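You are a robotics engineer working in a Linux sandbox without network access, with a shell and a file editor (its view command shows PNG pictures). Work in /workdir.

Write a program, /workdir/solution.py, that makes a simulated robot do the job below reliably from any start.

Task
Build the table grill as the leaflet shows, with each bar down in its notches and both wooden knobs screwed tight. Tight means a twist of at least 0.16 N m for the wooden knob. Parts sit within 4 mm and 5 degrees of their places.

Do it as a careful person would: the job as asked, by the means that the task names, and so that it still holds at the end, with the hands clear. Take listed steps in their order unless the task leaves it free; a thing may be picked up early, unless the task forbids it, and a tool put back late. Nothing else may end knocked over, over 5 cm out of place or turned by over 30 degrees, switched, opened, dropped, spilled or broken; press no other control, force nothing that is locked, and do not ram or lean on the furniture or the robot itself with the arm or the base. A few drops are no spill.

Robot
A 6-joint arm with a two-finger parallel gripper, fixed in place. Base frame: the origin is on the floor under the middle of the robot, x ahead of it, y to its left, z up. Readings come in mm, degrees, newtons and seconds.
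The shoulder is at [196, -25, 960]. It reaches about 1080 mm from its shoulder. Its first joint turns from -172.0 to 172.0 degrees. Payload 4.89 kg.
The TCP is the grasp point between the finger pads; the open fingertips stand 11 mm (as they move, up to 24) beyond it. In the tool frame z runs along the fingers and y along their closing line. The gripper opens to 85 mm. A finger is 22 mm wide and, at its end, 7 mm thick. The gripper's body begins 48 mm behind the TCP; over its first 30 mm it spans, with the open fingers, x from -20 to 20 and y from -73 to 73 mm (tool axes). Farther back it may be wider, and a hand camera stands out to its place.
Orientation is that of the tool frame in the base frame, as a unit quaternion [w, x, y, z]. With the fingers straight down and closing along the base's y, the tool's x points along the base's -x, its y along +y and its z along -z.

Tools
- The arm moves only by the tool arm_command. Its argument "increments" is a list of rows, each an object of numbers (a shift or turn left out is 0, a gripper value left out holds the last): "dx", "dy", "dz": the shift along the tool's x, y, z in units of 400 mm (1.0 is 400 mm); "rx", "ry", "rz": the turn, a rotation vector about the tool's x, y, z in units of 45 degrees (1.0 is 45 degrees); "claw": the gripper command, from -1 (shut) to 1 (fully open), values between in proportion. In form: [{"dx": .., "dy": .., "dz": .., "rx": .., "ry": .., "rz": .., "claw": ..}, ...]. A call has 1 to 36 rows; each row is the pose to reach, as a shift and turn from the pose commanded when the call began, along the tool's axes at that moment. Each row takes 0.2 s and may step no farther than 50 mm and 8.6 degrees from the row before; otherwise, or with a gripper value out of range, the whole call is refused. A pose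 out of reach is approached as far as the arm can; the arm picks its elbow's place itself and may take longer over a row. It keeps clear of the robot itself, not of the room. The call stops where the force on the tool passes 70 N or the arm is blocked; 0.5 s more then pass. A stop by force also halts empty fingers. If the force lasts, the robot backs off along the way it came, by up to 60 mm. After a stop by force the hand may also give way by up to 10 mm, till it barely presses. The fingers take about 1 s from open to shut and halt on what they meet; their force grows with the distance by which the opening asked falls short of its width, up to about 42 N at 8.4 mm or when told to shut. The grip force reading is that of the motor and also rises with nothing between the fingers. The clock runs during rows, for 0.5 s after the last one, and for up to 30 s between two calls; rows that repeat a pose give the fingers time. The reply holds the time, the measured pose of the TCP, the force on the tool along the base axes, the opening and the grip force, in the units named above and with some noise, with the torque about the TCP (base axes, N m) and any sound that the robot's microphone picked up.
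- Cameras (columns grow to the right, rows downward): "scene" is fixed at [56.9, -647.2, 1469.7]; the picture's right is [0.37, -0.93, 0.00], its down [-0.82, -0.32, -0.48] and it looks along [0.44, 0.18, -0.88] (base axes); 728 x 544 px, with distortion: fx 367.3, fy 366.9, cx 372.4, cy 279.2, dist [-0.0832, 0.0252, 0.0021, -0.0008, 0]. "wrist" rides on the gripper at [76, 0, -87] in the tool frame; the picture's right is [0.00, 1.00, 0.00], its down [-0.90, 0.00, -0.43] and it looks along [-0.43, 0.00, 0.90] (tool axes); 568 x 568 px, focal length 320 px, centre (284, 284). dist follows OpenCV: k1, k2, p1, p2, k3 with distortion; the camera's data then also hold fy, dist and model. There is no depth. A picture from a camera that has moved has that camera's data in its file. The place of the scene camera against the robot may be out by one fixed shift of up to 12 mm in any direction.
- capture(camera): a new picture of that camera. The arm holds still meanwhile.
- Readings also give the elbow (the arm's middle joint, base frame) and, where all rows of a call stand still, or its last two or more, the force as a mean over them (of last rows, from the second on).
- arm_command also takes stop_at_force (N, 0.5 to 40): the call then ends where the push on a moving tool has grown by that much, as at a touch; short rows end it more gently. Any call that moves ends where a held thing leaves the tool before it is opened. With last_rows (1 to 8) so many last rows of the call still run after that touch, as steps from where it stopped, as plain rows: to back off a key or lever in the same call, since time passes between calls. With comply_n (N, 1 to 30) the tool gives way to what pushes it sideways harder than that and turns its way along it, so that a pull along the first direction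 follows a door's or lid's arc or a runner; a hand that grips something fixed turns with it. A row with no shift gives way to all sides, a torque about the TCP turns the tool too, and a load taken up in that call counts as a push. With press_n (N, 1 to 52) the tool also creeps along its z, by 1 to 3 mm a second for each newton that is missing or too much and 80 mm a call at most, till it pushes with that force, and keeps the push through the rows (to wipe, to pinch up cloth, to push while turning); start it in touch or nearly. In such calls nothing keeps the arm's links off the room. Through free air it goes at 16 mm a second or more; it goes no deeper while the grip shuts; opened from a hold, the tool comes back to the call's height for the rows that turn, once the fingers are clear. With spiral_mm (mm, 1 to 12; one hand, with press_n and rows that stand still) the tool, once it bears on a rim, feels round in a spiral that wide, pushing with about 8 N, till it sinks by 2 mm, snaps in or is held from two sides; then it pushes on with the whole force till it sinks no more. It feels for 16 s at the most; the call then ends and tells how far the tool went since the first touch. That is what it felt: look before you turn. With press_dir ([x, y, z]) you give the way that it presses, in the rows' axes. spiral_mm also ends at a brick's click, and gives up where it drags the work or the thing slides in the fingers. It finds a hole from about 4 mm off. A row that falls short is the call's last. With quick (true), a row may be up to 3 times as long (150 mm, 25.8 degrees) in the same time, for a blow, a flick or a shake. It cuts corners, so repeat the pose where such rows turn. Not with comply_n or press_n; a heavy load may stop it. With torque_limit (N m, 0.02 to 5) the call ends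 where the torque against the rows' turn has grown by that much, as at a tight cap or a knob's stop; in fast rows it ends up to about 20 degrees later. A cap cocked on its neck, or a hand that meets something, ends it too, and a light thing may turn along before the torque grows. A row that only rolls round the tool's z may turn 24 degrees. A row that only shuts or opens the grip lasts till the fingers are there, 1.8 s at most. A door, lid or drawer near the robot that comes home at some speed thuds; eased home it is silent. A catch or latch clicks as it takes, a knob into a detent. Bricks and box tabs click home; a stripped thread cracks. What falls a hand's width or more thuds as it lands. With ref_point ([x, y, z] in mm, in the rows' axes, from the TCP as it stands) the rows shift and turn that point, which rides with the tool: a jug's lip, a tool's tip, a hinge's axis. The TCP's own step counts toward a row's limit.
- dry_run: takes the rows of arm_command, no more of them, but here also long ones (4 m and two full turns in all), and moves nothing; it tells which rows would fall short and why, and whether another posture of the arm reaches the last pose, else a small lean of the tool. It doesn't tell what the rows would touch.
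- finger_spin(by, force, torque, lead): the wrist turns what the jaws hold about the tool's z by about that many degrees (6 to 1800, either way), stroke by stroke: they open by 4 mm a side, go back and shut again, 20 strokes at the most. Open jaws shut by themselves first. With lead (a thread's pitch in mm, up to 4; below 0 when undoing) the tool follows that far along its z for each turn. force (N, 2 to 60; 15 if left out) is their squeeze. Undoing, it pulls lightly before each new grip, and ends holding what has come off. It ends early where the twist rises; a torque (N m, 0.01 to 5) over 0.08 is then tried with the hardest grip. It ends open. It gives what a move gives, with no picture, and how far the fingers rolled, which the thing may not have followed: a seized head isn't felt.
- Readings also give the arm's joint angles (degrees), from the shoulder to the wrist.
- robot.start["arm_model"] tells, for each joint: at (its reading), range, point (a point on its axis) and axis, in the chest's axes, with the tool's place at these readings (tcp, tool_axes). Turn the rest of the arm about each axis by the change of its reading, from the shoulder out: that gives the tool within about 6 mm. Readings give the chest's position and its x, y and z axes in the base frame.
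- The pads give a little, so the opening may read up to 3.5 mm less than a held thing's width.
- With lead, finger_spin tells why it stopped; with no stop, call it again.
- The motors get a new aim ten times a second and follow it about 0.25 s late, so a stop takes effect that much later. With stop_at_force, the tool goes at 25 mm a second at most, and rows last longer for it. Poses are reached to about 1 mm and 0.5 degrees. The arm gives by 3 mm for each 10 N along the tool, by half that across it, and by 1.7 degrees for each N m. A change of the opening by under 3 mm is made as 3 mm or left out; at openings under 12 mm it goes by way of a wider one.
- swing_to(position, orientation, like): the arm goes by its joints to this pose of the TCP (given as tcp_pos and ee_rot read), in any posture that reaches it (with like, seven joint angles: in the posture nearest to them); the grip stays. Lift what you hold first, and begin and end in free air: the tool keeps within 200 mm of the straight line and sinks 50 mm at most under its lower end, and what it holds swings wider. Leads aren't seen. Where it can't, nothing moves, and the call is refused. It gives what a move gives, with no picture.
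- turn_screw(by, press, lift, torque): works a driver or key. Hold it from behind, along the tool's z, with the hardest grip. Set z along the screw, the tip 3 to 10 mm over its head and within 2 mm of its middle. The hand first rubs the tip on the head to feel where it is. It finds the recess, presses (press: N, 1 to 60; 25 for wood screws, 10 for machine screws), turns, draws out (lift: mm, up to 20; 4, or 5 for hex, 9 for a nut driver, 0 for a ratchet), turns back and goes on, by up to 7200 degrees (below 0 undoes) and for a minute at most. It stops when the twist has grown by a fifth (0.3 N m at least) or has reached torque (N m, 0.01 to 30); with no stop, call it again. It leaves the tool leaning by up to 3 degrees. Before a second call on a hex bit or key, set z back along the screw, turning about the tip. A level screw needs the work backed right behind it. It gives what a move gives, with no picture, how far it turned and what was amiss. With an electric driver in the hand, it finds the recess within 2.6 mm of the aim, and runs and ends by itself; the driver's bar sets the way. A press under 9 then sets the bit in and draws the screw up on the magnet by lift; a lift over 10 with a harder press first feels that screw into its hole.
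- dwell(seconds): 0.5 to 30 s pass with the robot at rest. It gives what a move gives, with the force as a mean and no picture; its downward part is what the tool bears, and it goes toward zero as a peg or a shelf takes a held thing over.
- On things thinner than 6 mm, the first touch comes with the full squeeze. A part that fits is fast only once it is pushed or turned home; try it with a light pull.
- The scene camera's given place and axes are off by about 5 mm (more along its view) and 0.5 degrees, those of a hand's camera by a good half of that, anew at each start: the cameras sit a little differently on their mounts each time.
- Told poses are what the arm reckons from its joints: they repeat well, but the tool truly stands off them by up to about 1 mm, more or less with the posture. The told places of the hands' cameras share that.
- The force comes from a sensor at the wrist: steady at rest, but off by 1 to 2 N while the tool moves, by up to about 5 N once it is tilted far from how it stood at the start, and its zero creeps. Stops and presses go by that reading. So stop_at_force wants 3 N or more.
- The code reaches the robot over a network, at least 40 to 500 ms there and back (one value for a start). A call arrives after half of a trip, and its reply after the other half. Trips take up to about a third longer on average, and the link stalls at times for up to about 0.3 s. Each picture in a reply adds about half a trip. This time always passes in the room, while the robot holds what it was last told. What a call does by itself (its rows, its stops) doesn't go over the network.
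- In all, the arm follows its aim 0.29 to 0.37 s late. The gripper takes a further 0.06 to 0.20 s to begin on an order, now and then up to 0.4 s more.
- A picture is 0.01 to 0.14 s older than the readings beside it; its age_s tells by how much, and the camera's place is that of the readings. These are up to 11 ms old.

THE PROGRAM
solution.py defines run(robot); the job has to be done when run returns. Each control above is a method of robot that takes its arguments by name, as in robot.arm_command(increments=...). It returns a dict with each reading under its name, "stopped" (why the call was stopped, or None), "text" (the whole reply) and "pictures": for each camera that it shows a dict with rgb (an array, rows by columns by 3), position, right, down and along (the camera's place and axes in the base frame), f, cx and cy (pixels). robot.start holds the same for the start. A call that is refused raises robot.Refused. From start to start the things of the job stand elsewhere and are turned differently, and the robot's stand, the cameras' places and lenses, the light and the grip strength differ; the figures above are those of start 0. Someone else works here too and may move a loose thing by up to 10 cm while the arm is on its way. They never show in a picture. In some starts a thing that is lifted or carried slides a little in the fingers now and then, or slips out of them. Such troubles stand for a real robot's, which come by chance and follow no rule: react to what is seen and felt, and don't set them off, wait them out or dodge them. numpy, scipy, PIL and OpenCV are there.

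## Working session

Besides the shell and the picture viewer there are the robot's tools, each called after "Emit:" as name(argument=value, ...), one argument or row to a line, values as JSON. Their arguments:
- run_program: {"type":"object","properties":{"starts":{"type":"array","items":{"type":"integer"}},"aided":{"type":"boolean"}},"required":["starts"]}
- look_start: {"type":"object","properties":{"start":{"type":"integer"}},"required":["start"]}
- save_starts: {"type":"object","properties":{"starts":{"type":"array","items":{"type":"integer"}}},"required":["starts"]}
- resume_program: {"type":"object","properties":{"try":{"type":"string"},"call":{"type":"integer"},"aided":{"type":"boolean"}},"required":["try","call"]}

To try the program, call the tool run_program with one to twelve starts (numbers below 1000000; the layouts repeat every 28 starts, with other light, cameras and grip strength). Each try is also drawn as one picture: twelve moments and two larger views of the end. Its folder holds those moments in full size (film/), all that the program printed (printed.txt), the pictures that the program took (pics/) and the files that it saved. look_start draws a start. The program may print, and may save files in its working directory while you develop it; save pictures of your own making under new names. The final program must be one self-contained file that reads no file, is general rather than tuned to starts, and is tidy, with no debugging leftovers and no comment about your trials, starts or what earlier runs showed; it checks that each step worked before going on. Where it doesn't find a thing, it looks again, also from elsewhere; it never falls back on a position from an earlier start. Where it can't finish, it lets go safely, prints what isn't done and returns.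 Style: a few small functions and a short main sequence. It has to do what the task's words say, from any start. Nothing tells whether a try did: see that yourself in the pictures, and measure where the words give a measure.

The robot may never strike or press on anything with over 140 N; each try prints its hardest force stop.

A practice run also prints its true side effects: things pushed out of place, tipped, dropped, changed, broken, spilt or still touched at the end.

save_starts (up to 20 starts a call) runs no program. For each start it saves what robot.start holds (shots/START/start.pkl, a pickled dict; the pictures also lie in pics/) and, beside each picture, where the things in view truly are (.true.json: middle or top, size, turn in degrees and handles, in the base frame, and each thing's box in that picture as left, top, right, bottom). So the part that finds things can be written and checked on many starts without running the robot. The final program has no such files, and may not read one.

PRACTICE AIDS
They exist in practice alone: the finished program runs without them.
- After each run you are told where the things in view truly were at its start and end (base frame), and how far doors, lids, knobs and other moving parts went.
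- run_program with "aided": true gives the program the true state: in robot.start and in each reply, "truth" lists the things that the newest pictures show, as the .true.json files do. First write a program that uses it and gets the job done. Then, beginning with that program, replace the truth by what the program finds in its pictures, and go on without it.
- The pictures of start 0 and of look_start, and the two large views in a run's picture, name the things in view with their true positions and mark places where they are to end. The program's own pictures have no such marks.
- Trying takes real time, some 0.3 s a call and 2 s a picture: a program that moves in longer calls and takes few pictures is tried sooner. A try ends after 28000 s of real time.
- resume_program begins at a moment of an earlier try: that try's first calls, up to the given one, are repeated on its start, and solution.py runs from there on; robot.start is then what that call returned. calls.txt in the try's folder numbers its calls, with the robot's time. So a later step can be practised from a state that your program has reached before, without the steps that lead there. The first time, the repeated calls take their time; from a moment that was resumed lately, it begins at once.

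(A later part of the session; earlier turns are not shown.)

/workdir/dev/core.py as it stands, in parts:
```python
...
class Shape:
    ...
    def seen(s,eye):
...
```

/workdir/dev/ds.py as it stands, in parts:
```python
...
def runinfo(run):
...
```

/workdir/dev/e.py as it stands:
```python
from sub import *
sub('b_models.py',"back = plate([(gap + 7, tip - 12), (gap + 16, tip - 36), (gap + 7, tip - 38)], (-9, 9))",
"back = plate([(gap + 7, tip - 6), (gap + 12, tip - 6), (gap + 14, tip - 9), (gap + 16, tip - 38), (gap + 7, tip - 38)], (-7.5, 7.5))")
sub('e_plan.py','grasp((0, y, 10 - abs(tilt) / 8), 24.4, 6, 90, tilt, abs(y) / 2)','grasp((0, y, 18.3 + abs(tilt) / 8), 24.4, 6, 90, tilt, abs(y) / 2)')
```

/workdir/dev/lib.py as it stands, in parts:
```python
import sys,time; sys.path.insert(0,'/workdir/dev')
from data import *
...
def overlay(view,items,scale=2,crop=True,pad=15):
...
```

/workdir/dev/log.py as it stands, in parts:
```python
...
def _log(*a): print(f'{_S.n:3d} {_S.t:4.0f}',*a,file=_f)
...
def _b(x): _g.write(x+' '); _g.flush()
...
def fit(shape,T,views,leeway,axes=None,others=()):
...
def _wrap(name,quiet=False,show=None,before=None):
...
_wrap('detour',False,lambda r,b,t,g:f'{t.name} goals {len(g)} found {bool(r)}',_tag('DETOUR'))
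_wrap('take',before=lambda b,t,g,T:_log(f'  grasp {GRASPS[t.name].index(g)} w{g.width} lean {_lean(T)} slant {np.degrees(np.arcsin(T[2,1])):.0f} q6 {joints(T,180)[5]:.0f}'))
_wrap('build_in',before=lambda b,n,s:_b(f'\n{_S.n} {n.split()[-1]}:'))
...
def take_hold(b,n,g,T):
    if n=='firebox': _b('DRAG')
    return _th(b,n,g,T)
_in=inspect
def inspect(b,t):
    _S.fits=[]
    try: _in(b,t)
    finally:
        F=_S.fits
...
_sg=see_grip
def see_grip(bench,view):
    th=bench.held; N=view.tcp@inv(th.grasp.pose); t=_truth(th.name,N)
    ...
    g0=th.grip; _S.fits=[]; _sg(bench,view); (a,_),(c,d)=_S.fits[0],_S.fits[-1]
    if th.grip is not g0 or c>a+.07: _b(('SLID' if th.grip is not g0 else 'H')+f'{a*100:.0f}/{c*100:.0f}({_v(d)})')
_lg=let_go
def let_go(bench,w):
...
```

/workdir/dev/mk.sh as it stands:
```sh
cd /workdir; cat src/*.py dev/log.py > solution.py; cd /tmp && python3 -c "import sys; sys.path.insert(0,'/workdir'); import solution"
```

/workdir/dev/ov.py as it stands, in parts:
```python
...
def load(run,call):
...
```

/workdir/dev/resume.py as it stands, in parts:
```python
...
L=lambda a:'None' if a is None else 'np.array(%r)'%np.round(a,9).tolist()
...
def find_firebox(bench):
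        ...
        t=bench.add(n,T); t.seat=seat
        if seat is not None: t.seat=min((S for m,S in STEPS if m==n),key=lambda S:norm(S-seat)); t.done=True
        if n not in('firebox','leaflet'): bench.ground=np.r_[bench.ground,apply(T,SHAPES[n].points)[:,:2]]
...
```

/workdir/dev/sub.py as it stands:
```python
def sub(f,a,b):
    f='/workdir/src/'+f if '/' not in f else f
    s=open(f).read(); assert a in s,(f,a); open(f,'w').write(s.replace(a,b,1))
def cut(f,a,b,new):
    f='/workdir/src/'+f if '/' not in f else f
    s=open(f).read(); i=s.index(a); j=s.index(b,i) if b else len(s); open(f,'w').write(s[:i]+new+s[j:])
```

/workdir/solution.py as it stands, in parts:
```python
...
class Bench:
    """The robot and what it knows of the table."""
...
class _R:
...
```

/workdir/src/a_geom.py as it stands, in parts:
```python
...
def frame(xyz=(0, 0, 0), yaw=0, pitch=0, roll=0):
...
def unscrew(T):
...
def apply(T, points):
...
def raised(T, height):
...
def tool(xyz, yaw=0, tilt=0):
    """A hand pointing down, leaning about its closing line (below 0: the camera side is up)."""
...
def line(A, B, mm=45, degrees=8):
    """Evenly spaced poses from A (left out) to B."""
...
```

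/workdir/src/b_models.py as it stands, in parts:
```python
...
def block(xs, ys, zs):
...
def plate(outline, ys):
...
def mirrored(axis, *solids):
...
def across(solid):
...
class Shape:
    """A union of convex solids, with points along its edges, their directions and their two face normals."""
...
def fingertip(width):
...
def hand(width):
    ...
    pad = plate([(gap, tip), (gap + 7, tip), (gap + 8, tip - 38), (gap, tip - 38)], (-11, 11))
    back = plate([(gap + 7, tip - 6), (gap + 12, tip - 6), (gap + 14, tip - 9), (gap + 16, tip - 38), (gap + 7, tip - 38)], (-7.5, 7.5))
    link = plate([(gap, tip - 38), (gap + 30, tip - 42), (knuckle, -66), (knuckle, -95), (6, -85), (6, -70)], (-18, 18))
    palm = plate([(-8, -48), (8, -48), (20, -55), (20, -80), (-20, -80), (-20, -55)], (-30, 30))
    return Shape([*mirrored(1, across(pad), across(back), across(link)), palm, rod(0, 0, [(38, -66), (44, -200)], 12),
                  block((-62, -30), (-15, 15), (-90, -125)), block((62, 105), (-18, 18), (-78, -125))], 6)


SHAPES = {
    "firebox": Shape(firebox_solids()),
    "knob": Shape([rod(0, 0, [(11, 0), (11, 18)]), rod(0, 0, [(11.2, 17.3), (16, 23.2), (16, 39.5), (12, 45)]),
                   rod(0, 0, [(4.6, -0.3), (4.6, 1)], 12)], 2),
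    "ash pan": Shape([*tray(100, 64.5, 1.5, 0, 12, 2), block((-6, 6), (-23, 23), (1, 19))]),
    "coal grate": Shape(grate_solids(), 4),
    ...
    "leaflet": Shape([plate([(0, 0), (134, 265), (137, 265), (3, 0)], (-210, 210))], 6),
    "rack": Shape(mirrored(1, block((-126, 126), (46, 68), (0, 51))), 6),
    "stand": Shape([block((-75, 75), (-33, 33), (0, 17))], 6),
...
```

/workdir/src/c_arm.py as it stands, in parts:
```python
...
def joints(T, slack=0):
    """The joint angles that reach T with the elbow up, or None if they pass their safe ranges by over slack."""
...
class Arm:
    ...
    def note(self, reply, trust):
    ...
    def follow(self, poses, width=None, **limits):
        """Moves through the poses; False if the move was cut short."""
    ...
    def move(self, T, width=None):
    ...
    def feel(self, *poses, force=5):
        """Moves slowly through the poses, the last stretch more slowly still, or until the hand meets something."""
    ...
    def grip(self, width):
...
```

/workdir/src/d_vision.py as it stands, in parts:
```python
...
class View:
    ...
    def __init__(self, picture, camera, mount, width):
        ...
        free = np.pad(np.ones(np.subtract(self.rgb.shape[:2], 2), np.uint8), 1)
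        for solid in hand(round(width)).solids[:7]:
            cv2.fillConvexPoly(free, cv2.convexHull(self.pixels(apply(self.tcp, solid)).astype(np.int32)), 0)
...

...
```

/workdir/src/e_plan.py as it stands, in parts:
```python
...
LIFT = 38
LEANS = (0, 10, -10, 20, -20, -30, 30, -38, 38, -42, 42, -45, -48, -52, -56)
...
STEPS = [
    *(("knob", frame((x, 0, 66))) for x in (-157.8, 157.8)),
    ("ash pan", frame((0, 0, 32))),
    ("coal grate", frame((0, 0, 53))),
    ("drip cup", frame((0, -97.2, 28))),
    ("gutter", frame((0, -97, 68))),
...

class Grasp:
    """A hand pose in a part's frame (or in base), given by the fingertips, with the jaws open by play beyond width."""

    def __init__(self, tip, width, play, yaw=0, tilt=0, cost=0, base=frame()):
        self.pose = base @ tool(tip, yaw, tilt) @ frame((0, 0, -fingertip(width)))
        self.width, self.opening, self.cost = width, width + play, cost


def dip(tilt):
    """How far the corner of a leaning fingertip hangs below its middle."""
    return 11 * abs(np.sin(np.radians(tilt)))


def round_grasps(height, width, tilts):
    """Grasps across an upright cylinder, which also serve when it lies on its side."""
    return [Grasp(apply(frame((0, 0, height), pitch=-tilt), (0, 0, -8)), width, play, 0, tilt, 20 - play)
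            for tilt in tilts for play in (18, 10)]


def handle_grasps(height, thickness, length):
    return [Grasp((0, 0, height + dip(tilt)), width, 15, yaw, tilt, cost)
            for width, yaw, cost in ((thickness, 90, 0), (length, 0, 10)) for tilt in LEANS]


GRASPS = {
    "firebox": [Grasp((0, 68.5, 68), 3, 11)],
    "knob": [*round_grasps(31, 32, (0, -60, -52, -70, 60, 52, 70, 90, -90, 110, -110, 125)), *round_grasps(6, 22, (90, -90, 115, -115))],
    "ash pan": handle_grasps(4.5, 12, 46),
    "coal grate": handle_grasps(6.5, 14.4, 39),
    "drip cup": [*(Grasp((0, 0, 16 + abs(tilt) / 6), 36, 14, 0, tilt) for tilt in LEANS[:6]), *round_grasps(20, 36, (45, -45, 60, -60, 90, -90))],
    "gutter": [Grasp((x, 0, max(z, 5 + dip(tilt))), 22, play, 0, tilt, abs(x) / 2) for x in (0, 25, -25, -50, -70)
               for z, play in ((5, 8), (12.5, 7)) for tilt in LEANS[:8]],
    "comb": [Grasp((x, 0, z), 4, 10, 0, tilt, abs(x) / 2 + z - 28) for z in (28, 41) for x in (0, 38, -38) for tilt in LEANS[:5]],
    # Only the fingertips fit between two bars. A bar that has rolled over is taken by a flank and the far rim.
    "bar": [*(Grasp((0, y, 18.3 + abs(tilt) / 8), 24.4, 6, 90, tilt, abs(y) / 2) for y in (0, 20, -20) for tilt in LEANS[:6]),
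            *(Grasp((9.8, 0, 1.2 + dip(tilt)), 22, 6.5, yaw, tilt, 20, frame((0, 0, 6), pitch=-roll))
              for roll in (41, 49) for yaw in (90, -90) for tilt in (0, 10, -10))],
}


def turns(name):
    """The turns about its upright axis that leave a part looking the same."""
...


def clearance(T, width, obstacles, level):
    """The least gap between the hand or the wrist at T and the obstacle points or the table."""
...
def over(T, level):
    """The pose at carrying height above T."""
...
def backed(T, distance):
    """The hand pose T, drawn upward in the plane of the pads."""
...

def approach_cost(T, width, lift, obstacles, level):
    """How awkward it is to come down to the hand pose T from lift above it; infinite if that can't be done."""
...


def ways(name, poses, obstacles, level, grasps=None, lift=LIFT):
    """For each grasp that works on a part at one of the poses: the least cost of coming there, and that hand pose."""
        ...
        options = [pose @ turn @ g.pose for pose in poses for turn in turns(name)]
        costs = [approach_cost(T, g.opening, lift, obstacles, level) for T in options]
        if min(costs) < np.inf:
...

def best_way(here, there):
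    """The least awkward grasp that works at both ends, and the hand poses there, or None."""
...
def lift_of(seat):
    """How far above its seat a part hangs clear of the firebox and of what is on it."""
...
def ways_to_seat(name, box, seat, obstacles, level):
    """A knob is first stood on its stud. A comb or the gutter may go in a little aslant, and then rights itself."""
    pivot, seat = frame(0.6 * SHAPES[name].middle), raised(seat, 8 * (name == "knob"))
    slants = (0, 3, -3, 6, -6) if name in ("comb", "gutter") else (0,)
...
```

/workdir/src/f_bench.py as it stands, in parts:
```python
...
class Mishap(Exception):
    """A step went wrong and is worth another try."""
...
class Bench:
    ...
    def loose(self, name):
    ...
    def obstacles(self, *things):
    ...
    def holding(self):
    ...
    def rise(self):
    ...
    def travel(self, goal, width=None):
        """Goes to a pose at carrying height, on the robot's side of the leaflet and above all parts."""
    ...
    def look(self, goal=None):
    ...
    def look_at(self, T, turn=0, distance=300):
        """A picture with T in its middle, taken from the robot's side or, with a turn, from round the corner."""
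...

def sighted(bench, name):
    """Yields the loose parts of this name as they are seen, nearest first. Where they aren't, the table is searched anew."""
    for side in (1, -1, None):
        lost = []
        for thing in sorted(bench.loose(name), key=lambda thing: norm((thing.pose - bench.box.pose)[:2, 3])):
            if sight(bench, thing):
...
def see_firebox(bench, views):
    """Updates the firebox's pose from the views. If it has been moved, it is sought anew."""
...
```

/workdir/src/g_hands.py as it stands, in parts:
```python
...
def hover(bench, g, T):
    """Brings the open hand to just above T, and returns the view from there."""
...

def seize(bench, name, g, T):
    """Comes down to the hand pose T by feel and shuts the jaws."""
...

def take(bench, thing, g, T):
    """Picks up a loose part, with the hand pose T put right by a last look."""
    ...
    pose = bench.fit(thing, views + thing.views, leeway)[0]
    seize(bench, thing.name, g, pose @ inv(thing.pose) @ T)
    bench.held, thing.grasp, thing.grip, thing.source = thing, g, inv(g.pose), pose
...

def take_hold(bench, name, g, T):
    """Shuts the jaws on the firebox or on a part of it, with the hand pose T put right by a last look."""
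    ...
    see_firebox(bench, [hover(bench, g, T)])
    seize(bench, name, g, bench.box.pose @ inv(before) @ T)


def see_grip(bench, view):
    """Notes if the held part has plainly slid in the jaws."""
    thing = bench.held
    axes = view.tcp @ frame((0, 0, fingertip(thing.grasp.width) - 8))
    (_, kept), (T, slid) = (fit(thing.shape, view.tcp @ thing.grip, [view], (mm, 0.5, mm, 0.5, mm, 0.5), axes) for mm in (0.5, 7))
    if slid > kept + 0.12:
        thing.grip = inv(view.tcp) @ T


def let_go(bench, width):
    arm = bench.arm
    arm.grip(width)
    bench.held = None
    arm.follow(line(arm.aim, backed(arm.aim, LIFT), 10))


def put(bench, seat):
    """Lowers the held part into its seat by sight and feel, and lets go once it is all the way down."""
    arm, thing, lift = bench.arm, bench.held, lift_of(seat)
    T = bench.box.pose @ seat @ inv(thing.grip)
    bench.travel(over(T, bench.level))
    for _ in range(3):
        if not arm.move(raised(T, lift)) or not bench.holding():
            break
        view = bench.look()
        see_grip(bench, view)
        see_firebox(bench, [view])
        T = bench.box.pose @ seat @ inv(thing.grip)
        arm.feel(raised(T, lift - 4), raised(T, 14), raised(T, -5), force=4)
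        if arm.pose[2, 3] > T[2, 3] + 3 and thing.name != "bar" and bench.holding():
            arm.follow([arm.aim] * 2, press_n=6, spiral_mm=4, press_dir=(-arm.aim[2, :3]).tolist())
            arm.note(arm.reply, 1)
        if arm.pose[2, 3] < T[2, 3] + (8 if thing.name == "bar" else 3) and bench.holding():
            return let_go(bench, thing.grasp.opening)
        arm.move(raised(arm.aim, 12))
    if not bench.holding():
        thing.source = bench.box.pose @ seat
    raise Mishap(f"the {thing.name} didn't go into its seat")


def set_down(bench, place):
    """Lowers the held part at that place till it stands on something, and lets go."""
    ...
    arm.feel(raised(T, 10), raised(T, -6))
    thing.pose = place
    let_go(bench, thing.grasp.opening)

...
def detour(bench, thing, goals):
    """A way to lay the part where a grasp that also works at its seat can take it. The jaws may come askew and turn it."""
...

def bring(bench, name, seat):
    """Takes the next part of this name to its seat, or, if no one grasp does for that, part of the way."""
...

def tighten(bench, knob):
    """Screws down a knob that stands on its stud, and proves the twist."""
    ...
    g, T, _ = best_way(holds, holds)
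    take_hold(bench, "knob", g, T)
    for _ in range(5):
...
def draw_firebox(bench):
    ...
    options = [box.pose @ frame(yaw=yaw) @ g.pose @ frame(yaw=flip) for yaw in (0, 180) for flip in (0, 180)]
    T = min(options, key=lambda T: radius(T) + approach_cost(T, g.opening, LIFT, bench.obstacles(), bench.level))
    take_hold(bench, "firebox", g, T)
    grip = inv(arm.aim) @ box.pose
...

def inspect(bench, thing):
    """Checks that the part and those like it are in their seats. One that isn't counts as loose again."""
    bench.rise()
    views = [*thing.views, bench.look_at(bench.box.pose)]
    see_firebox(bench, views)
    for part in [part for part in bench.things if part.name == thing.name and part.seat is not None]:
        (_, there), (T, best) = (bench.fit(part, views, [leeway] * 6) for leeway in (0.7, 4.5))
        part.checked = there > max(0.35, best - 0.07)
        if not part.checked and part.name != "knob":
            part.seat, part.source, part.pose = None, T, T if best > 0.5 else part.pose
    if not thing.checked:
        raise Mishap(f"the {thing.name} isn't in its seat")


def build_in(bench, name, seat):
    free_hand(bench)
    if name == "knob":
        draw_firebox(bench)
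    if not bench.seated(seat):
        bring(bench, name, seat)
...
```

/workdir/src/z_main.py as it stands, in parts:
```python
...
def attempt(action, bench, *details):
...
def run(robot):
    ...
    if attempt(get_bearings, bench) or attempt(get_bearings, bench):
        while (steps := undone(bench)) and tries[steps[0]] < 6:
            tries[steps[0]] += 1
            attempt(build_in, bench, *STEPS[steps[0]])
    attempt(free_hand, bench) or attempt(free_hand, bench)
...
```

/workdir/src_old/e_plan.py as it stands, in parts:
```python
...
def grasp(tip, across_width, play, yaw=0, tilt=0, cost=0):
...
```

```bash
cd /workdir && cat > /tmp/e1.py <<'E'
import sys; sys.path.insert(0,'/workdir/dev')
from sub import *
cut('e_plan.py','class Grasp:','def turns(', '''class Grasp:
    """A hand pose in a part's frame (or in base), given by the fingertips. The jaws open by play beyond width,
    and where there is little room on one side, the open hand may keep to the other side by shift."""

    def __init__(self, tip, width, play, yaw=0, tilt=0, cost=0, shift=0, base=frame()):
        self.pose = base @ tool(tip, yaw, tilt) @ frame((0, 0, -fingertip(width)))
        self.width, self.opening, self.cost, self.shift = width, width + play, cost, shift


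def dip(tilt):
    """How far the corner of a leaning fingertip hangs below its middle."""
    return 11 * abs(np.sin(np.radians(tilt)))


def round_grasps(height, width, tilts):
    """Grasps across a cylinder. Those from its side reach as far round it as the table allows where it lies."""
    depths = [8 if abs(tilt) < 45 else (14 - dip(abs(tilt) - 90)) / abs(np.sin(np.radians(tilt))) for tilt in tilts]
    return [Grasp(apply(frame((0, 0, height), pitch=-tilt), (0, 0, -depth)), width, play, 0, tilt, 20 - play)
            for tilt, depth in zip(tilts, depths) for play in (18, 10)]


def handle_grasps(height, thickness, length):
    return [Grasp((0, 0, height + dip(tilt)), width, 15, yaw, tilt, cost)
            for width, yaw, cost in ((thickness, 90, 0), (length, 0, 10)) for tilt in LEANS]


SHALLOW = 100
GRASPS = {
    "firebox": [Grasp((0, 68.5, 68), 3, 11)],
    "knob": [*round_grasps(31, 32, (0, -60, -52, -70, 60, 52, 70, 90, -90, 110, -110, 125)),
             *round_grasps(6, 22, (90, -90, 115, -115))],
    "ash pan": handle_grasps(4, 12, 46),
    "coal grate": handle_grasps(6.5, 14.4, 39),
    "drip cup": [*(Grasp((0, 0, 12 + dip(tilt)), 36, 14, 0, tilt) for tilt in LEANS[:6]),
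                 *round_grasps(20, 36, (45, -45, 60, -60, 90, -90))],
    "gutter": [Grasp((x, 0, z + dip(tilt)), 22, 7, 0, tilt, abs(x) / 2 + cost, 2.6) for x in (0, 25, -25, -50, -70)
               for z, cost in ((3.5, 0), (12.5, SHALLOW)) for tilt in LEANS[:8]],
    "comb": [Grasp((x, 0, z + dip(tilt)), 4, 10, 0, tilt, abs(x) / 2 + cost) for z, cost in ((26, 0), (33, 40), (41, SHALLOW))
             for x in (0, 38, -38, 76, -76) for tilt in LEANS[:5]],
    # Between two bars there is room for the fingertips only. A bar that has rolled over is taken by a flank and the far rim.
    "bar": [*(Grasp((0, y, 9 + dip(tilt)), 24.4, 6, 90, tilt, abs(y) / 2, 4.5) for y in (0, 20, -20) for tilt in LEANS[:6]),
            *(Grasp((0, 0, 18.3 + abs(tilt) / 8), 24.4, 6, 90, tilt, SHALLOW) for tilt in LEANS[:6]),
            *(Grasp((9.8, 0, 1.2 + dip(tilt)), 22, 6.5, yaw, tilt, 20, base=frame((0, 0, 6), pitch=-roll))
              for roll in (41, 49) for yaw in (90, -90) for tilt in (0, 10, -10))],
}


''')
cut('e_plan.py','def approach_cost','def ways(', '''def aside(g, T, obstacles, level):
    """The pose of the open hand about the grasp at T."""
    options = [T @ frame((0, y, 0)) for y in (0, g.shift, -g.shift) if g.shift]
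    return next((P for P in options if clearance(P, g.opening, obstacles, level) > 0.4), T)


def approach_cost(g, T, lift, obstacles, level):
    """How awkward it is to come down to the grasp at T from lift above it; infinite if that can't be done."""
    if T[2, 2] > -0.3 or joints(T) is None or joints(raised(T, lift)) is None or joints(over(T, level), 3) is None:
        return np.inf
    gap = np.inf
    for P in (aside(g, T, obstacles, level), backed(T, LIFT / 2), *line(raised(T, lift), over(T, level), 60), raised(T, lift)):
        if (gap := min(gap, clearance(P, g.opening, obstacles, level))) < 0.4:
            return np.inf
    lean, slant = np.degrees([np.arccos(-T[2, 2] * 0.99999), abs(np.arcsin(T[2, 1]))])
    return lean + 3 * slant + 3 * max(10 - gap, 0) + abs(joints(T)[5]) / 20


''')
sub('e_plan.py','approach_cost(T, g.opening, lift, obstacles, level) for','approach_cost(g, T, lift, obstacles, level) for')
sub('e_plan.py','''"""A knob is first stood on its stud. A comb or the gutter may go in a little aslant, and then rights itself."""
    pivot, seat = frame(0.6 * SHAPES[name].middle), raised(seat, 8 * (name == "knob"))''','''"""A knob is first stood on its stud, and a bar is let into its notches from where the fingers still have room.
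    A comb or the gutter may go in a little aslant, and then rights itself."""
    pivot, seat = frame(0.6 * SHAPES[name].middle), raised(seat, {"knob": 8, "bar": 9}.get(name, 0))''')
sub('g_hands.py','approach_cost(T, g.opening, LIFT,','approach_cost(g, T, LIFT,')
cut('g_hands.py','def seize','def take(', '''def seize(bench, thing, g, T):
    """Comes down to the hand pose T by feel and shuts the jaws."""
    arm, P = bench.arm, aside(g, T, bench.obstacles(thing), bench.level)
    if not arm.feel(backed(T, LIFT - 5), backed(T, 12), backed(P, 9.5), backed(P, 5), P) and arm.pose[2, 3] > T[2, 3] + 2.5:
        raise Mishap(f"the hand met something above the {thing.name}")
    if abs(arm.grip(0) + 1 - g.width) > 3.5:
        raise Mishap(f"the jaws missed the {thing.name}")


''')
sub('g_hands.py','seize(bench, thing.name, g,','seize(bench, thing, g,')
sub('g_hands.py','def take_hold(bench, name, g, T)','def take_hold(bench, thing, g, T)')
sub('g_hands.py','seize(bench, name, g, bench','seize(bench, thing, g, bench')
sub('g_hands.py','take_hold(bench, "knob", g, T)','take_hold(bench, knob, g, T)')
sub('g_hands.py','take_hold(bench, "firebox", g, T)','take_hold(bench, box, g, T)')
cut('g_hands.py','def see_grip','def set_down', '''def see_grip(bench, view):
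    """Notes if the held part has slid in the jaws. It slides downward, as down has been for it since it was lifted."""
    thing, held = bench.held, view.tcp @ bench.held.grip
    lean = np.degrees(np.arctan2(-view.tcp[2, 0], -view.tcp[2, 2]))
    axes = view.tcp @ frame((0, 0, fingertip(thing.grasp.width) - 8), pitch=lean)
    sideways = 1 + 7 * norm(np.cross(held[2, :3], thing.source[2, :3]))
    _, kept = fit(thing.shape, held, [view], [0.5] * 6, axes)
    T, slid = fit(thing.shape, raised(held, -3), [view], (sideways, 0.5, 7, 0.5, 6, 0.5), axes)
    if slid > kept + 0.06:
        thing.grip = inv(view.tcp) @ T


def let_go(bench, width):
    arm, thing = bench.arm, bench.held
    arm.follow([aside(thing.grasp, arm.aim, bench.obstacles(), bench.level) if thing else arm.aim], width)
    bench.held = None
    arm.follow(line(arm.aim, backed(arm.aim, LIFT), 10))


def lower(bench, seat):
    """Lowers the held part by feel. Tells whether it has come to its seat, as the hand's height or else a picture shows."""
    arm, thing = bench.arm, bench.held
    T = bench.box.pose @ seat @ inv(thing.grip)
    if thing.name == "bar":
        arm.feel(raised(T, LIFT - 4), raised(T, 6), T, force=4)
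        return arm.pose[2, 3] < T[2, 3] + 5
    arm.feel(raised(T, lift_of(seat) - 4), raised(T, 14), raised(T, -9), force=4)
    if arm.pose[2, 3] > T[2, 3] + 3 and bench.holding():
        arm.follow([arm.aim] * 2, press_n=7, spiral_mm=4, press_dir=(-arm.aim[2, :3]).tolist())
        arm.note(arm.reply, 1)
    if not 3 < arm.pose[2, 3] - T[2, 3] < 12:
        return arm.pose[2, 3] < T[2, 3] + 3
    view, hiding = bench.look(), bench.hiding(thing)
    there, kept = (fit(thing.shape, P, [view], [1] * 6, others=hiding)[1] for P in (bench.box.pose @ seat, view.tcp @ thing.grip))
    return there > kept + 0.02


def put(bench, seat):
    """Brings the held part into its seat by sight and feel, and lets go once it is all the way down."""
    arm, thing = bench.arm, bench.held
    bench.travel(over(bench.box.pose @ seat @ inv(thing.grip), bench.level))
    for _ in range(3):
        if not arm.move(raised(bench.box.pose @ seat @ inv(thing.grip), lift_of(seat))) or not bench.holding():
            break
        view = bench.look()
        see_grip(bench, view)
        see_firebox(bench, [view])
        if lower(bench, seat) and bench.holding():
            return let_go(bench, thing.grasp.opening)
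        arm.move(raised(arm.aim, 12))
    if not bench.holding():
        thing.source = bench.box.pose @ seat
    raise Mishap(f"the {thing.name} didn't go into its seat")


''')
cut('g_hands.py','def inspect','def build_in','''def inspect(bench, thing):
    """Checks that the part and those like it are in their seats, from more sides if in doubt. One that isn't is loose again."""
    bench.rise()
    views = [*thing.views, bench.look_at(bench.box.pose)]
    see_firebox(bench, views)
    for part in [part for part in bench.things if part.name == thing.name and part.seat is not None]:
        for doubt in (0.035, 0.05):
            (_, there), (T, best) = (bench.fit(part, views, [leeway] * 6) for leeway in (0.7, 5))
            part.checked = there > 0.35 and (best < there + doubt or np.abs(unscrew(inv(part.pose) @ T)).max() < 2.5)
            if part.checked or len(views) > 2:
                break
            views += [bench.look_at(bench.box.pose, turn) for turn in (-80, 80)]
        if not part.checked and part.name != "knob":
            part.seat, part.source, part.pose = None, T, T if best > 0.5 else part.pose
    if not thing.checked:
        raise Mishap(f"the {thing.name} isn't in its seat")


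''')
sub('/workdir/dev/log.py',"if n=='firebox': _b('DRAG')","if n.name=='firebox': _b('DRAG')")
sub('/workdir/dev/log.py',"if th.grip is not g0 or c>a+.07","if th.grip is not g0 or c>a+.04")
sub('/workdir/dev/log.py',"_wrap('take',before=lambda b,t,g,T:_log(","_wrap('take',before=lambda b,t,g,T:(g.cost>=40 and _b(f'COST{g.cost:.0f}')) or _log(")
sub('/workdir/dev/log.py',"_lg=let_go","""_lo=lower
def lower(bench,seat):
    _S.fits=[]; r=_lo(bench,seat)
    if _S.fits: _b('SITS%.0f/%.0f'%(_S.fits[0][0]*100,_S.fits[1][0]*100))
    return r
_lg=let_go""")
s=open('/workdir/dev/resume.py').read().replace('t.done=True','t.checked=True'); open('/workdir/dev/resume.py','w').write(s)
E
python /tmp/e1.py && cat dev/sim.py && grep -E "build_in|inspect" runs/025_start12/log.txt | tail -16 | head -6; sed -n 222,230p runs/025_start12/calls.txt | cut -c1-100
```

```text
# geometry-only run through the whole job for each layout
from p1 import *
def job(s):
    th,B=layout(s); t0=time.time(); b=Bench.__new__(Bench); b.things=[]; b.held=None; b.level=750
    for n,T in th: b.add(n,T)
    b.box=next(t for t in b.things if t.name=='firebox')
    b.ground=np.vstack([apply(T,SHAPES[n].points)[:,:2] for n,T in th if n not in('firebox','leaflet','rack','stand')])
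    out=f'{s}:'; L=lambda T:'%.0f'%np.degrees(np.arccos(-T[2,2]*.99999))
    if not in_reach(outward(b.box.pose,1)):
        g=nearer_place(b); out+=' NODRAG' if g is None else ' drag%.0f'%norm((g-b.box.pose)[:2,3]); b.box.pose=b.box.pose if g is None else g
    for name,seat in STEPS:
        if len(sys.argv)>2 and name.split()[-1] not in sys.argv[2].split(',') :
            th=sorted(b.loose(name),key=lambda t:norm((t.pose-b.box.pose)[:2,3]))
            if th: th[0].seat=seat
            continue
        for _ in range(3):
            way=None
            for t in sorted(b.loose(name),key=lambda t:norm((t.pose-b.box.pose)[:2,3])):
                obs=b.obstacles(t); goals=ways_to_seat(name,b.box.pose,seat,obs,750)
                direct=best_way(ways(name,[t.pose],obs,750,goals),goals)
                way=direct or detour(b,t,goals)
                if way: break
                out+=f' [{name} goals {len(goals)}]'
            if not way: out+=f' FAIL {name}'; break
            g,a,z=way
            if direct:
                if name!='bar' or max(int(L(a)),int(L(z)))>15: out+=f' {name.split()[-1][:3]}{L(a)}>{L(z)}'
                t.seat=seat; break
            out+=f' ({name.split()[-1][:3]} {L(a)}>{L(z)} w{g.width})'; t.pose=z@inv(g.pose)
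        if name=='knob' and not ways('knob',[b.box.pose@raised(seat,8)],b.obstacles(t),750,GRASPS['knob'][:2]): out+=' NOSPIN'
    return out+f' t={time.time()-t0:.0f}'
if __name__=='__main__':
    from multiprocessing import Pool
    for r in Pool(2).imap(job,eval(sys.argv[1])): print(r,flush=True)
175  702 build_in comb 
193  747 inspect comb
196  752 build_in comb 
214  796 inspect comb
217  802 build_in bar 
233  832 inspect bar
222 811.4 s arm_command
223 811.5 s capture
224 815.5 s arm_command
225 817.0 s arm_command
226 819.2 s arm_command
227 822.5 s arm_command
228 823.6 s arm_command
229 823.7 s capture
230 828.7 s arm_command
```

```bash
cd /workdir && export OMP_NUM_THREADS=1 OPENBLAS_NUM_THREADS=1 && python - <<'E'
import sys; sys.path.insert(0,'dev')
from sub import *
sub('/workdir/dev/sim.py',"if name!='bar' or max(int(L(a)),int(L(z)))>15: out+=f' {name.split()[-1][:3]}{L(a)}>{L(z)}'","if g.cost>=40 or max(int(L(a)),int(L(z)))>25: out+=f' {name.split()[-1][:3]}{L(a)}>{L(z)}'+(f'C{g.cost:.0f}' if g.cost>=40 else '')")
E
python dev/resume.py 025_start12 217 8; sed -n 214,219p runs/025_start12/calls.txt; timeout 560 python dev/sim.py "range(28)"
```

```text
214 796.4 s capture
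215 797.6 s arm_command
216 802.0 s arm_command
217 802.0 s capture
218 804.0 s arm_command
219 806.7 s arm_command
0: (kno 0>0 w22) kno20>70 kno20>70 (gra 48>48 w14.4) t=35
1: kno30>60 kno30>60 gra38>38 t=25
2: kno38>52 kno20>70 gra38>38 bar10>13C100 t=28
3: (kno 0>0 w22) kno20>70 kno20>70 t=32
4: kno20>70 kno30>60 bar0>3C100 t=32
5: kno38>52 kno20>70 gra30>30 t=29
6: kno20>70 gra30>30 t=30
7: drag21 (kno 0>0 w22) kno20>70 kno20>70 com0>0C59 t=31
8: drag0 kno20>70 kno38>52 t=29
9: kno38>52 kno20>70 gra30>30 t=28
10: kno38>52 (kno 0>0 w32) kno20>70 t=35
11: (kno 0>0 w32) kno20>70 FAIL knob t=29
12: kno20>70 kno20>70 t=30
13: kno20>70 (kno 0>0 w22) kno38>52 gra30>30 bar0>3C100 t=32
14: drag12 kno20>70 kno20>70 (gra 42>42 w14.4) t=28
15: kno38>52 [knob goals 14] FAIL knob FAIL drip cup bar0>3C100 t=29
16: drag48 kno20>70 kno38>52 (gra 30>30 w39) gut30>30 com0>0C119 t=30
17: drag0 kno20>70 kno38>52 gra38>38 t=26
18: drag60 kno30>60 kno38>52 gra30>30 t=29
19: kno20>70 (kno 0>0 w32) kno20>70 t=34
20: kno20>70 kno30>60 bar0>3C100 t=30
21: kno30>60 kno30>60 t=29
22: drag0 kno20>70 (gra 45>45 w14.4) t=30
23: drag9 kno20>70 kno38>52 gra30>30 t=26
24: drag12 kno30>60 kno38>52 (gra 42>42 w39) t=29
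25: kno20>70 kno30>60 bar0>3C100 t=28
26: drag24 (kno 25>25 w22) kno20>70 kno30>60 gra30>30 t=25
27: kno38>52 (kno 0>0 w22) kno30>60 bar0>3C100 t=34
```

```bash
cd /workdir && export OMP_NUM_THREADS=1 OPENBLAS_NUM_THREADS=1 && python - <<'E'
import sys; sys.path.insert(0,'dev')
from sub import *
sub('f_bench.py','''def sighted(bench, name):
    """Yields the loose parts of this name as they are seen, nearest first. Where they aren't, the table is searched anew."""''','''def in_order(bench, name):
    """The loose parts of this name: first any that has been disturbed, then the least hemmed in and nearest."""
    def rank(thing):
        gaps = [norm((other.pose - thing.pose)[:2, 3]) for other in (bench.box, *bench.loose(name))]
        return thing.source is None, sum(gap < 55 for gap in gaps), gaps[0]
    return sorted(bench.loose(name), key=rank)


def sighted(bench, name):
    """Yields the loose parts of this name as they are seen. Where they aren't, the table is searched anew."""''')
sub('f_bench.py','for thing in sorted(bench.loose(name), key=lambda thing: norm((thing.pose - bench.box.pose)[:2, 3])):','for thing in in_order(bench, name):')
sub('/workdir/dev/sim.py','for t in sorted(b.loose(name),key=lambda t:norm((t.pose-b.box.pose)[:2,3])):','for t in in_order(b,name):')
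E
python dev/resume.py 025_start12 217 8
```

```text
(no output)
```

Emit:
resume_program(
  try="025_start12",
  call=216,
  aided=true,
)

```text
start 12: the program ran to its end; ended at 1063 s after 104 calls; force stops 0; side effects: none; picture: runs/026_start12/film.png
truly, at the start (base frame, mm): grill firebox middle [715.0, 209.0, 793.0], turned -87.0 degrees; ash pan middle [603.0, 598.0, 759.0], turned 102.0 degrees; coal grate middle [864.0, 537.0, 760.0], turned 157.0 degrees; notched comb middle [522.0, 154.0, 781.0], turned -87.0 degrees; notched comb middle [560.0, 155.0, 781.0], turned -87.0 degrees; grill bar middle [840.0, -72.0, 791.0], turned -94.0 degrees; grill bar middle [837.0, -110.0, 791.0], turned -94.0 degrees; grill bar middle [834.0, -148.0, 791.0], turned -94.0 degrees; grill bar middle [831.0, -186.0, 791.0], turned -94.0 degrees; grill bar middle [829.0, -224.0, 791.0], turned -94.0 degrees; grill bar middle [826.0, -262.0, 791.0], turned -94.0 degrees; drip cup middle [863.0, 119.0, 765.0], turned 139.0 degrees; fat gutter middle [527.0, -126.0, 759.0], turned -83.0 degrees; wooden knob middle [683.0, -105.0, 766.0], turned -37.0 degrees; wooden knob middle [654.0, -226.0, 766.0], turned -126.0 degrees; comb stand middle [541.0, 154.0, 758.0], turned -87.0 degrees
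truly, at the end (base frame, mm): grill firebox middle [714.0, 211.0, 793.0], turned -87.0 degrees; ash pan middle [738.0, 213.0, 791.0], turned 93.0 degrees; coal grate middle [737.0, 213.0, 813.0], turned 93.0 degrees; notched comb middle [788.0, 214.0, 839.0], turned 93.0 degrees; notched comb middle [689.0, 209.0, 834.0], turned 93.0 degrees; grill bar middle [733.0, 306.0, 853.0], turned -87.0 degrees; grill bar middle [837.0, -104.0, 791.0], turned -94.0 degrees; grill bar middle [834.0, -142.0, 791.0], turned -94.0 degrees; grill bar middle [832.0, -180.0, 791.0], turned -94.0 degrees; grill bar middle [829.0, -218.0, 791.0], turned -94.0 degrees; grill bar middle [826.0, -256.0, 791.0], turned -94.0 degrees; drip cup middle [642.0, 206.0, 793.0], turned 147.0 degrees; fat gutter middle [643.0, 206.0, 827.0], turned 93.0 degrees; wooden knob middle [731.0, 370.0, 839.0], turned 110.0 degrees; wooden knob middle [747.0, 54.0, 839.0], turned -128.0 degrees; bar rack middle [833.0, -161.0, 775.0], turned -94.0 degrees
Setback: the hand met something above the bar
Setback: the hand met something above the bar
Setback: the hand met something above the bar
Setback: the hand met something above the bar
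Setback: the hand met something above the bar
Setback: the hand met something above the bar
Setback: the hand met something above the bar
Setback: the hand met something above the bar
Not built in: bar, bar, bar, bar, bar
```

```bash
cd /workdir && cat runs/026_start12/brief.txt; grep -E "arm_co|grasp|in hand" runs/026_start12/log.txt | cut -c1-150 | head -24; grep "fit bar" runs/026_start12/log.txt | cut -c1-110| sed -n '1,3p;20,24p'
```

```text
0 bar: !!7 the hand met something above the bar 
7 bar: TUM72 !!18 the hand met something above the bar 
18 bar: TUM72 H74/79(0,1,-3,0,1,0) z101.5 
41 bar: !!48 the hand met something above the bar 
48 bar: TUM69 !!59 the hand met something above the bar 
59 bar: TUM69 !!70 the hand met something above the bar 
70 bar: TUM70 !!81 the hand met something above the bar 
81 bar: TUM70 !!92 the hand met something above the bar 
92 bar: TUM68 !!103 the hand met something above the bar 
END 104 t1063 cpu55
   3  806   grasp 0 w24.4 lean 0 slant -0 q6 -11
  7  816     arm_co stop_a=5 [840.1 -67.6 817. ] F [-0.1 -0.1  0. ] Mz 0.0 w 30.7 row 17: the force on the tool
 14  830   grasp 0 w24.4 lean 1 slant -1 q6 -10
 18  847     arm_co stop_a=5 [839.3 -66.6 817.5] F [ 0.1 -0.9  0.4] Mz 0.01 w 30.4 row 15: the force on the tool
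 25  860   grasp 0 w24.4 lean 0 slant -0 q6 -11
 29  878     arm_co stop_a=5 [840.2 -65.2 813.4] F [-0.1 -1.8  1. ] Mz 0.01 w 31.3 
 30  880     arm_co [839.7 -65.1 813.9] F [-0.5 -1.7  1.7] Mz 0.05 w 23.6 
 34  886   in hand true [-0.3 -0.2  0.3] 0
 35  890     arm_co stop_a=4 [731.3 307.9 884.2] F [-0.5  1.  -1.1] Mz 0.0 w 23.6 
 36  892     arm_co [731.3 307.9 884.2] F [-0.5  0.5  0. ] Mz 0.01 w 30.4 
 44  902   grasp 0 w24.4 lean 0 slant 0 q6 -13
 48  912     arm_co stop_a=5 [ 836.8 -101.4  815.8] F [ 0.   0.6 -0.3] Mz -0.01 w 30.4 row 16: the force on the tool
 55  926   grasp 0 w24.4 lean 0 slant -0 q6 -13
 59  942     arm_co stop_a=5 [ 836.7 -103.3  820.2] F [0.5 0.7 0.7] Mz 0.01 w 30.7 row 13: the force on the tool
 66  956   grasp 0 w24.4 lean 0 slant 0 q6 -13
 70  971     arm_co stop_a=5 [ 836.4 -103.5  820.5] F [-0.1 -0.1  1.6] Mz 0.01 w 30.1 row 13: the force on the tool
 77  985   grasp 0 w24.4 lean 1 slant -1 q6 -13
 81 1001     arm_co stop_a=5 [ 837.1 -102.   816.7] F [0.1 1.6 0.2] Mz 0.02 w 30.1 row 16: the force on the tool
 88 1015   grasp 0 w24.4 lean 2 slant -2 q6 -13
 92 1031     arm_co stop_a=5 [ 836.8 -101.4  816.1] F [-0.8  1.5  0.3] Mz 0.01 w 30.7 row 16: the force on the tool
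 99 1045   grasp 0 w24.4 lean 0 slant -0 q6 -13
103 1061     arm_co stop_a=5 [ 836.2 -103.4  820.5] F [0.2 0.5 1.1] Mz 0.0 w 30.7 row 13: the force on the tool
  3  806   fit bar 1 6 0.67 [ 0.1 -0.1  0.   0.   0.   0.1]  true[ 0.4 -0.8 -0.3] tilt0
  6  811   fit bar 1 4 0.81 [-0.2 -0.2  0.7  0.   0.  -0.1]  true[ 0.6 -0.6 -1. ] tilt0
  6  811   fit bar 2 4 0.75 [-0.2 -0.1  0.7 -0.   0.  -0.1]  true[ 0.6 -0.6 -1. ] tilt0
 55  926   fit bar 3 2 0.69 [-0.  -0.   0.2 -0.1  0.1  0. ]  true[ 0.4 -1.  -0.5] tilt0
 58  938   fit bar 1 4 0.81 [ 0.3 -0.1  0.6  0.   0.  -0. ]  true[ 0.2 -0.9 -1.1] tilt0
 58  938   fit bar 4 4 0.73 [ 0.2 -0.   0.2 -0.   0.  -0. ]  true[ 0.3 -1.  -0.7] tilt0
 62  946   fit bar 1 6 0.67 [ 0.2  0.   0.   0.   0.  -0. ]  true[ 0.2 -1.  -0.5] tilt0
 66  956   fit bar 3 2 0.69 [-0.1  0.   0.9  0.   0.   0. ]  true[ 0.5 -1.1 -1.1] tilt0
```

```bash
cd /workdir && export OMP_NUM_THREADS=1 OPENBLAS_NUM_THREADS=1 && python - <<'E'
import sys; sys.path.insert(0,'dev')
from ds import *
run='025_start12'; S,F,L=runinfo(run)
ks=[k for k in F if any(l[0]==str(k) and l[2:4]==['fit','bar'] and l[5] in('6','4') for l in L)]
ims=[]
for k in (ks[-4],ks[-3]):
    v=view(run,k); T=next(t[1] for t in S[k]['things'] if t[0]=='rack')
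    im=overlay(v,[(SHAPES['rack'],T)],1.4,crop=False); ims.append(im[:600])
cv2.imwrite('dev/t.png',np.hstack(ims))
E
python -c "
import json;d=json.load(open('/workdir/shots/0/pics/000_scene.true.json')) if 0 else None"; find shots -name '*.true.json' | head -1 | xargs python -c "
import json,sys
d=json.load(open(sys.argv[1]))
d=d if isinstance(d,list) else d.get('things',d)
for t in d:
    if 'rack' in t['name'] or 'stand' in t['name']: print(t)"
```

```text
(no output)
```

View /workdir/dev/t.png

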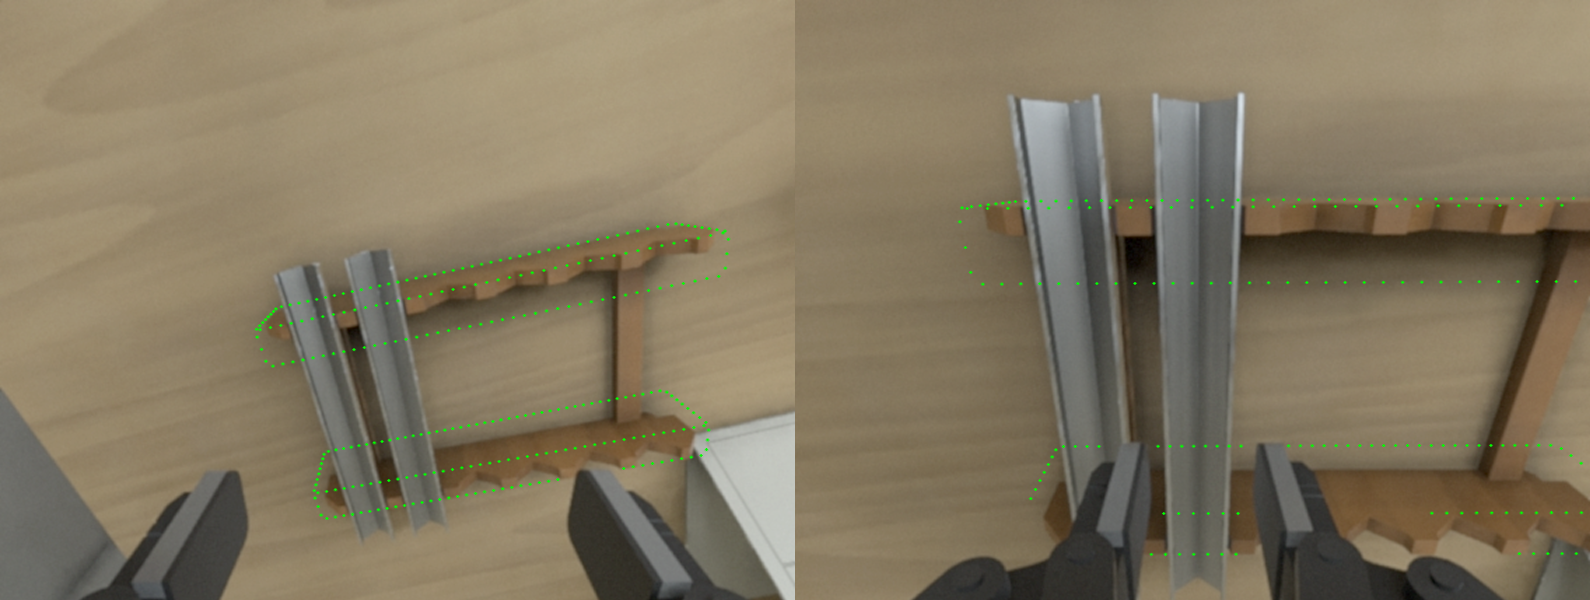

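```bash
cd /workdir && export OMP_NUM_THREADS=1 OPENBLAS_NUM_THREADS=1 && python dev/resume.py 025_start12 217 8 && cat >> solution.py <<'E'
def run(robot):
    robot.start['pictures']=dict(wrist=dict(right=(1,0,0),down=(0,1,0),along=(0,0,1),position=(0,0,0)))
    b=Bench(_R(robot)); find_firebox(b); a=b.arm; B=b.box.pose
    P=lambda d,z,x=0: min((B@Grasp((x,70+d+11,z),22,0,y).pose for y in (0,180)),key=lambda T:abs(joints(T,180)[5]))
    b.travel(over(P(5,120),b.level),22)
    for d in (3,9,11,12,13,14,15,16,17,18,20,22,25):
        a.move(P(d,92),22); a.feel(P(d,45),force=3); T=inv(B)@a.pose
        print(d,'pad-wall %.1f depth %.1f'%(T[1,3]-81,86-(T[2,3]-fingertip(22))),a.reply['wrist_force'],a.reply['opening'])
        a.move(raised(a.aim,30))
E
```

```text
(no output)
```

Emit:
resume_program(
  try="025_start12",
  call=216,
  aided=true,
)

```text
start 12: the program ran to its end; ended at 899 s after 40 calls; force stops 0; side effects: none; picture: runs/027_start12/film.png
truly, at the start (base frame, mm): grill firebox middle [715.0, 209.0, 793.0], turned -87.0 degrees; ash pan middle [603.0, 598.0, 759.0], turned 102.0 degrees; coal grate middle [864.0, 537.0, 760.0], turned 157.0 degrees; notched comb middle [522.0, 154.0, 781.0], turned -87.0 degrees; notched comb middle [560.0, 155.0, 781.0], turned -87.0 degrees; grill bar middle [840.0, -72.0, 791.0], turned -94.0 degrees; grill bar middle [837.0, -110.0, 791.0], turned -94.0 degrees; grill bar middle [834.0, -148.0, 791.0], turned -94.0 degrees; grill bar middle [831.0, -186.0, 791.0], turned -94.0 degrees; grill bar middle [829.0, -224.0, 791.0], turned -94.0 degrees; grill bar middle [826.0, -262.0, 791.0], turned -94.0 degrees; drip cup middle [863.0, 119.0, 765.0], turned 139.0 degrees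; fat gutter middle [527.0, -126.0, 759.0], turned -83.0 degrees; wooden knob middle [683.0, -105.0, 766.0], turned -37.0 degrees; wooden knob middle [654.0, -226.0, 766.0], turned -126.0 degrees; comb stand middle [541.0, 154.0, 758.0], turned -87.0 degrees
truly, at the end (base frame, mm): grill firebox middle [714.0, 211.0, 793.0], turned -87.0 degrees; ash pan middle [738.0, 213.0, 791.0], turned 93.0 degrees; coal grate middle [737.0, 213.0, 813.0], turned 93.0 degrees; notched comb middle [789.0, 215.0, 839.0], turned 93.0 degrees; notched comb middle [689.0, 209.0, 834.0], turned 93.0 degrees; grill bar middle [840.0, -72.0, 791.0], turned -94.0 degrees; grill bar middle [837.0, -110.0, 791.0], turned -94.0 degrees; grill bar middle [834.0, -148.0, 791.0], turned -94.0 degrees; grill bar middle [831.0, -186.0, 791.0], turned -94.0 degrees; grill bar middle [829.0, -224.0, 791.0], turned -94.0 degrees; grill bar middle [826.0, -262.0, 791.0], turned -94.0 degrees; drip cup middle [642.0, 206.0, 793.0], turned 147.0 degrees; fat gutter middle [643.0, 206.0, 827.0], turned 93.0 degrees; wooden knob middle [731.0, 370.0, 839.0], turned 110.0 degrees; wooden knob middle [747.0, 54.0, 839.0], turned -128.0 degrees; leaflet middle [1026.0, 178.0, 883.0], turned -90.0 degrees
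3 pad-wall 3.5 depth -0.2 [0.4, 0.9, 1.3] 21.7
9 pad-wall 9.2 depth 5.9 [-0.1, 0.2, 1.0] 21.7
11 pad-wall 11.3 depth 6.0 [0.1, 0.2, 0.8] 21.7
12 pad-wall 12.1 depth 6.1 [-0.2, 0.7, 0.8] 21.7
13 pad-wall 13.6 depth 13.4 [1.4, 0.1, 0.3] 21.7
14 pad-wall 13.8 depth 11.2 [1.2, 0.6, -0.7] 21.7
15 pad-wall 15.1 depth 31.4 [-0.3, -0.1, -0.3] 21.7
16 pad-wall 15.8 depth 31.2 [-0.3, -0.2, 1.0] 21.7
17 pad-wall 17.4 depth 31.3 [0.1, 0.3, 1.0] 21.7
18 pad-wall 18.1 depth 31.4 [0.3, 0.2, 0.8] 21.7
20 pad-wall 19.8 depth 31.1 [0.7, 1.2, 0.9] 21.7
22 pad-wall 21.7 depth 40.7 [-0.5, 0.7, 1.1] 21.7
25 pad-wall 25.6 depth 40.7 [-0.7, 0.1, 0.1] 21.7
```

```bash
cd /workdir && export OMP_NUM_THREADS=1 OPENBLAS_NUM_THREADS=1 && cat > /tmp/e2.py <<'E'
import sys; sys.path.insert(0,'/workdir/dev')
from sub import *
cut('b_models.py','    back = plate(','    link =','''    back = plate([(gap + 7, tip - 6), (gap + 13.5, tip - 6), (gap + 14.7, tip - 31), (gap + 7, tip - 31)], (-7.5, 7.5))
    joint = block((gap + 7, gap + 21), (-14, 14), (tip - 31, tip - 42))
''')
sub('b_models.py','across(back), across(link))','across(back), across(joint), across(link))')
sub('d_vision.py','.solids[:7]','.solids[:9]')
sub('b_models.py','''"rack": Shape(mirrored(1, block((-126, 126), (46, 68), (0, 51))), 6),''','''"rack": Shape(mirrored(1, block((-120, 120), (59, 69), (0, 51))), 6),''')
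sub('e_plan.py','''Grasp((0, y, 9 + dip(tilt)), 24.4, 6, 90, tilt, abs(y) / 2, 4.5) for y in (0, 20, -20) for''','''Grasp((0, y, 8 + dip(tilt)), 24.4, 6, 90, tilt, abs(y) / 2) for y in (0, 79, -79) for''')
sub('e_plan.py','"bar": 9}','"bar": 10}')
sub('f_bench.py','gap < 55','gap < 43')
sub('g_hands.py','arm.feel(backed(T, LIFT - 5), backed(T, 12), backed(P, 9.5), backed(P, 5), P)','arm.feel(backed(T, LIFT - 5), backed(T, 16), backed(P, 12), backed(P, 5), P)')
cut('g_hands.py','def take(','def take_hold','''def grab(bench, thing, g, T):
    """Shuts the jaws on a loose part, with the hand pose T put right by a last look."""
    views, leeway = [hover(bench, g, T)], (4, 4, 0.5, 0, 0, 8 if thing.name == "knob" else 2)
    thing.source = thing.pose
    if bench.fit(thing, views, leeway)[1] < 0.35:
        raise Mishap(f"the {thing.name} has moved")
    pose = bench.fit(thing, views + thing.views, leeway)[0]
    seize(bench, thing, g, pose @ inv(thing.pose) @ T)
    bench.held, thing.grasp, thing.grip, thing.source = thing, g, inv(g.pose), pose


def take(bench, thing, g, T):
    arm = bench.arm
    grab(bench, thing, g, T)
    if not arm.follow([*line(arm.aim, raised(arm.aim, LIFT), 10), *line(raised(arm.aim, LIFT), over(arm.aim, bench.level))]):
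        raise Mishap(f"the {thing.name} didn't come up")


''')
cut('g_hands.py','def bring','def tighten','''def draw_out(bench, bar, goals):
    """Slides a bar a little way out of the rack, so that the fingers can reach well down at its end. Tells whether it did."""
    arm, obstacles, rack = bench.arm, bench.obstacles(bar), bench.loose("rack")
    nips, firm = ways("bar", [bar.pose], obstacles, bench.level), [g for g in goals if g.cost < SHALLOW]
    middle = apply(inv(bar.pose), rack[0].pose[:3, 3])[1] if rack else np.inf
    options = [(y, ways("bar", [bar.pose @ frame((0, y, 0))], obstacles, bench.level, firm)) for y in (middle + 28, middle - 28)
               if nips and abs(middle) < 30]
    options = [(starts[g][0] + goals[g][0], y) for y, starts in options for g in starts]
    if options:
        grab(bench, bar, *best_way(nips, nips)[:2])
        shift = frame(min(options)[1] * bar.source[:3, 1])
        arm.follow(line(arm.aim, raised(shift @ arm.aim, 1), 5))
        bar.pose, bar.source = shift @ bar.source, None
        let_go(bench, bar.grasp.opening)
    return bool(options)


def bring(bench, name, seat):
    """Takes the next part of this name to its seat, or, if no one grasp does for that, part of the way."""
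    for thing in sighted(bench, name):
        obstacles = bench.obstacles(thing)
        goals = ways_to_seat(name, bench.box.pose, seat, obstacles, bench.level)
        direct = best_way(ways(name, [thing.pose], obstacles, bench.level, goals), goals)
        if name == "bar" and (not direct or direct[0].cost >= SHALLOW) and draw_out(bench, thing, goals):
            return
        if way := direct or detour(bench, thing, goals):
            g, start, goal = way
            take(bench, thing, g, start)
            if not direct:
                return set_down(bench, goal @ inv(g.pose))
            put(bench, inv(bench.box.pose) @ goal @ inv(g.pose))
            thing.seat, thing.views = seat, [bench.look()]
            return
    raise Mishap(f"no {name} could be found and grasped")


''')
sub('g_hands.py','    thing.pose = place\n','    thing.pose = place\n')
sub('z_main.py','''tries[steps[0]] < 6:
            tries[steps[0]] += 1
            attempt(build_in, bench, *STEPS[steps[0]])''','''tries[steps[0]] < 14:
            tries[steps[0]] += 1 if attempt(build_in, bench, *STEPS[steps[0]]) else 2''')
sub('/workdir/dev/log.py',"_wrap('take',before=lambda b,t,g,T:(g.cost>=40 and _b(f'COST{g.cost:.0f}')) or _log(","_wrap('draw_out')\n_wrap('take',before=lambda b,t,g,T:(g.cost>=40 and _b(f'COST{g.cost:.0f}')) or _log(")
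E
python /tmp/e2.py; python dev/resume.py 025_start12 217 8
```

```text
(no output)
```

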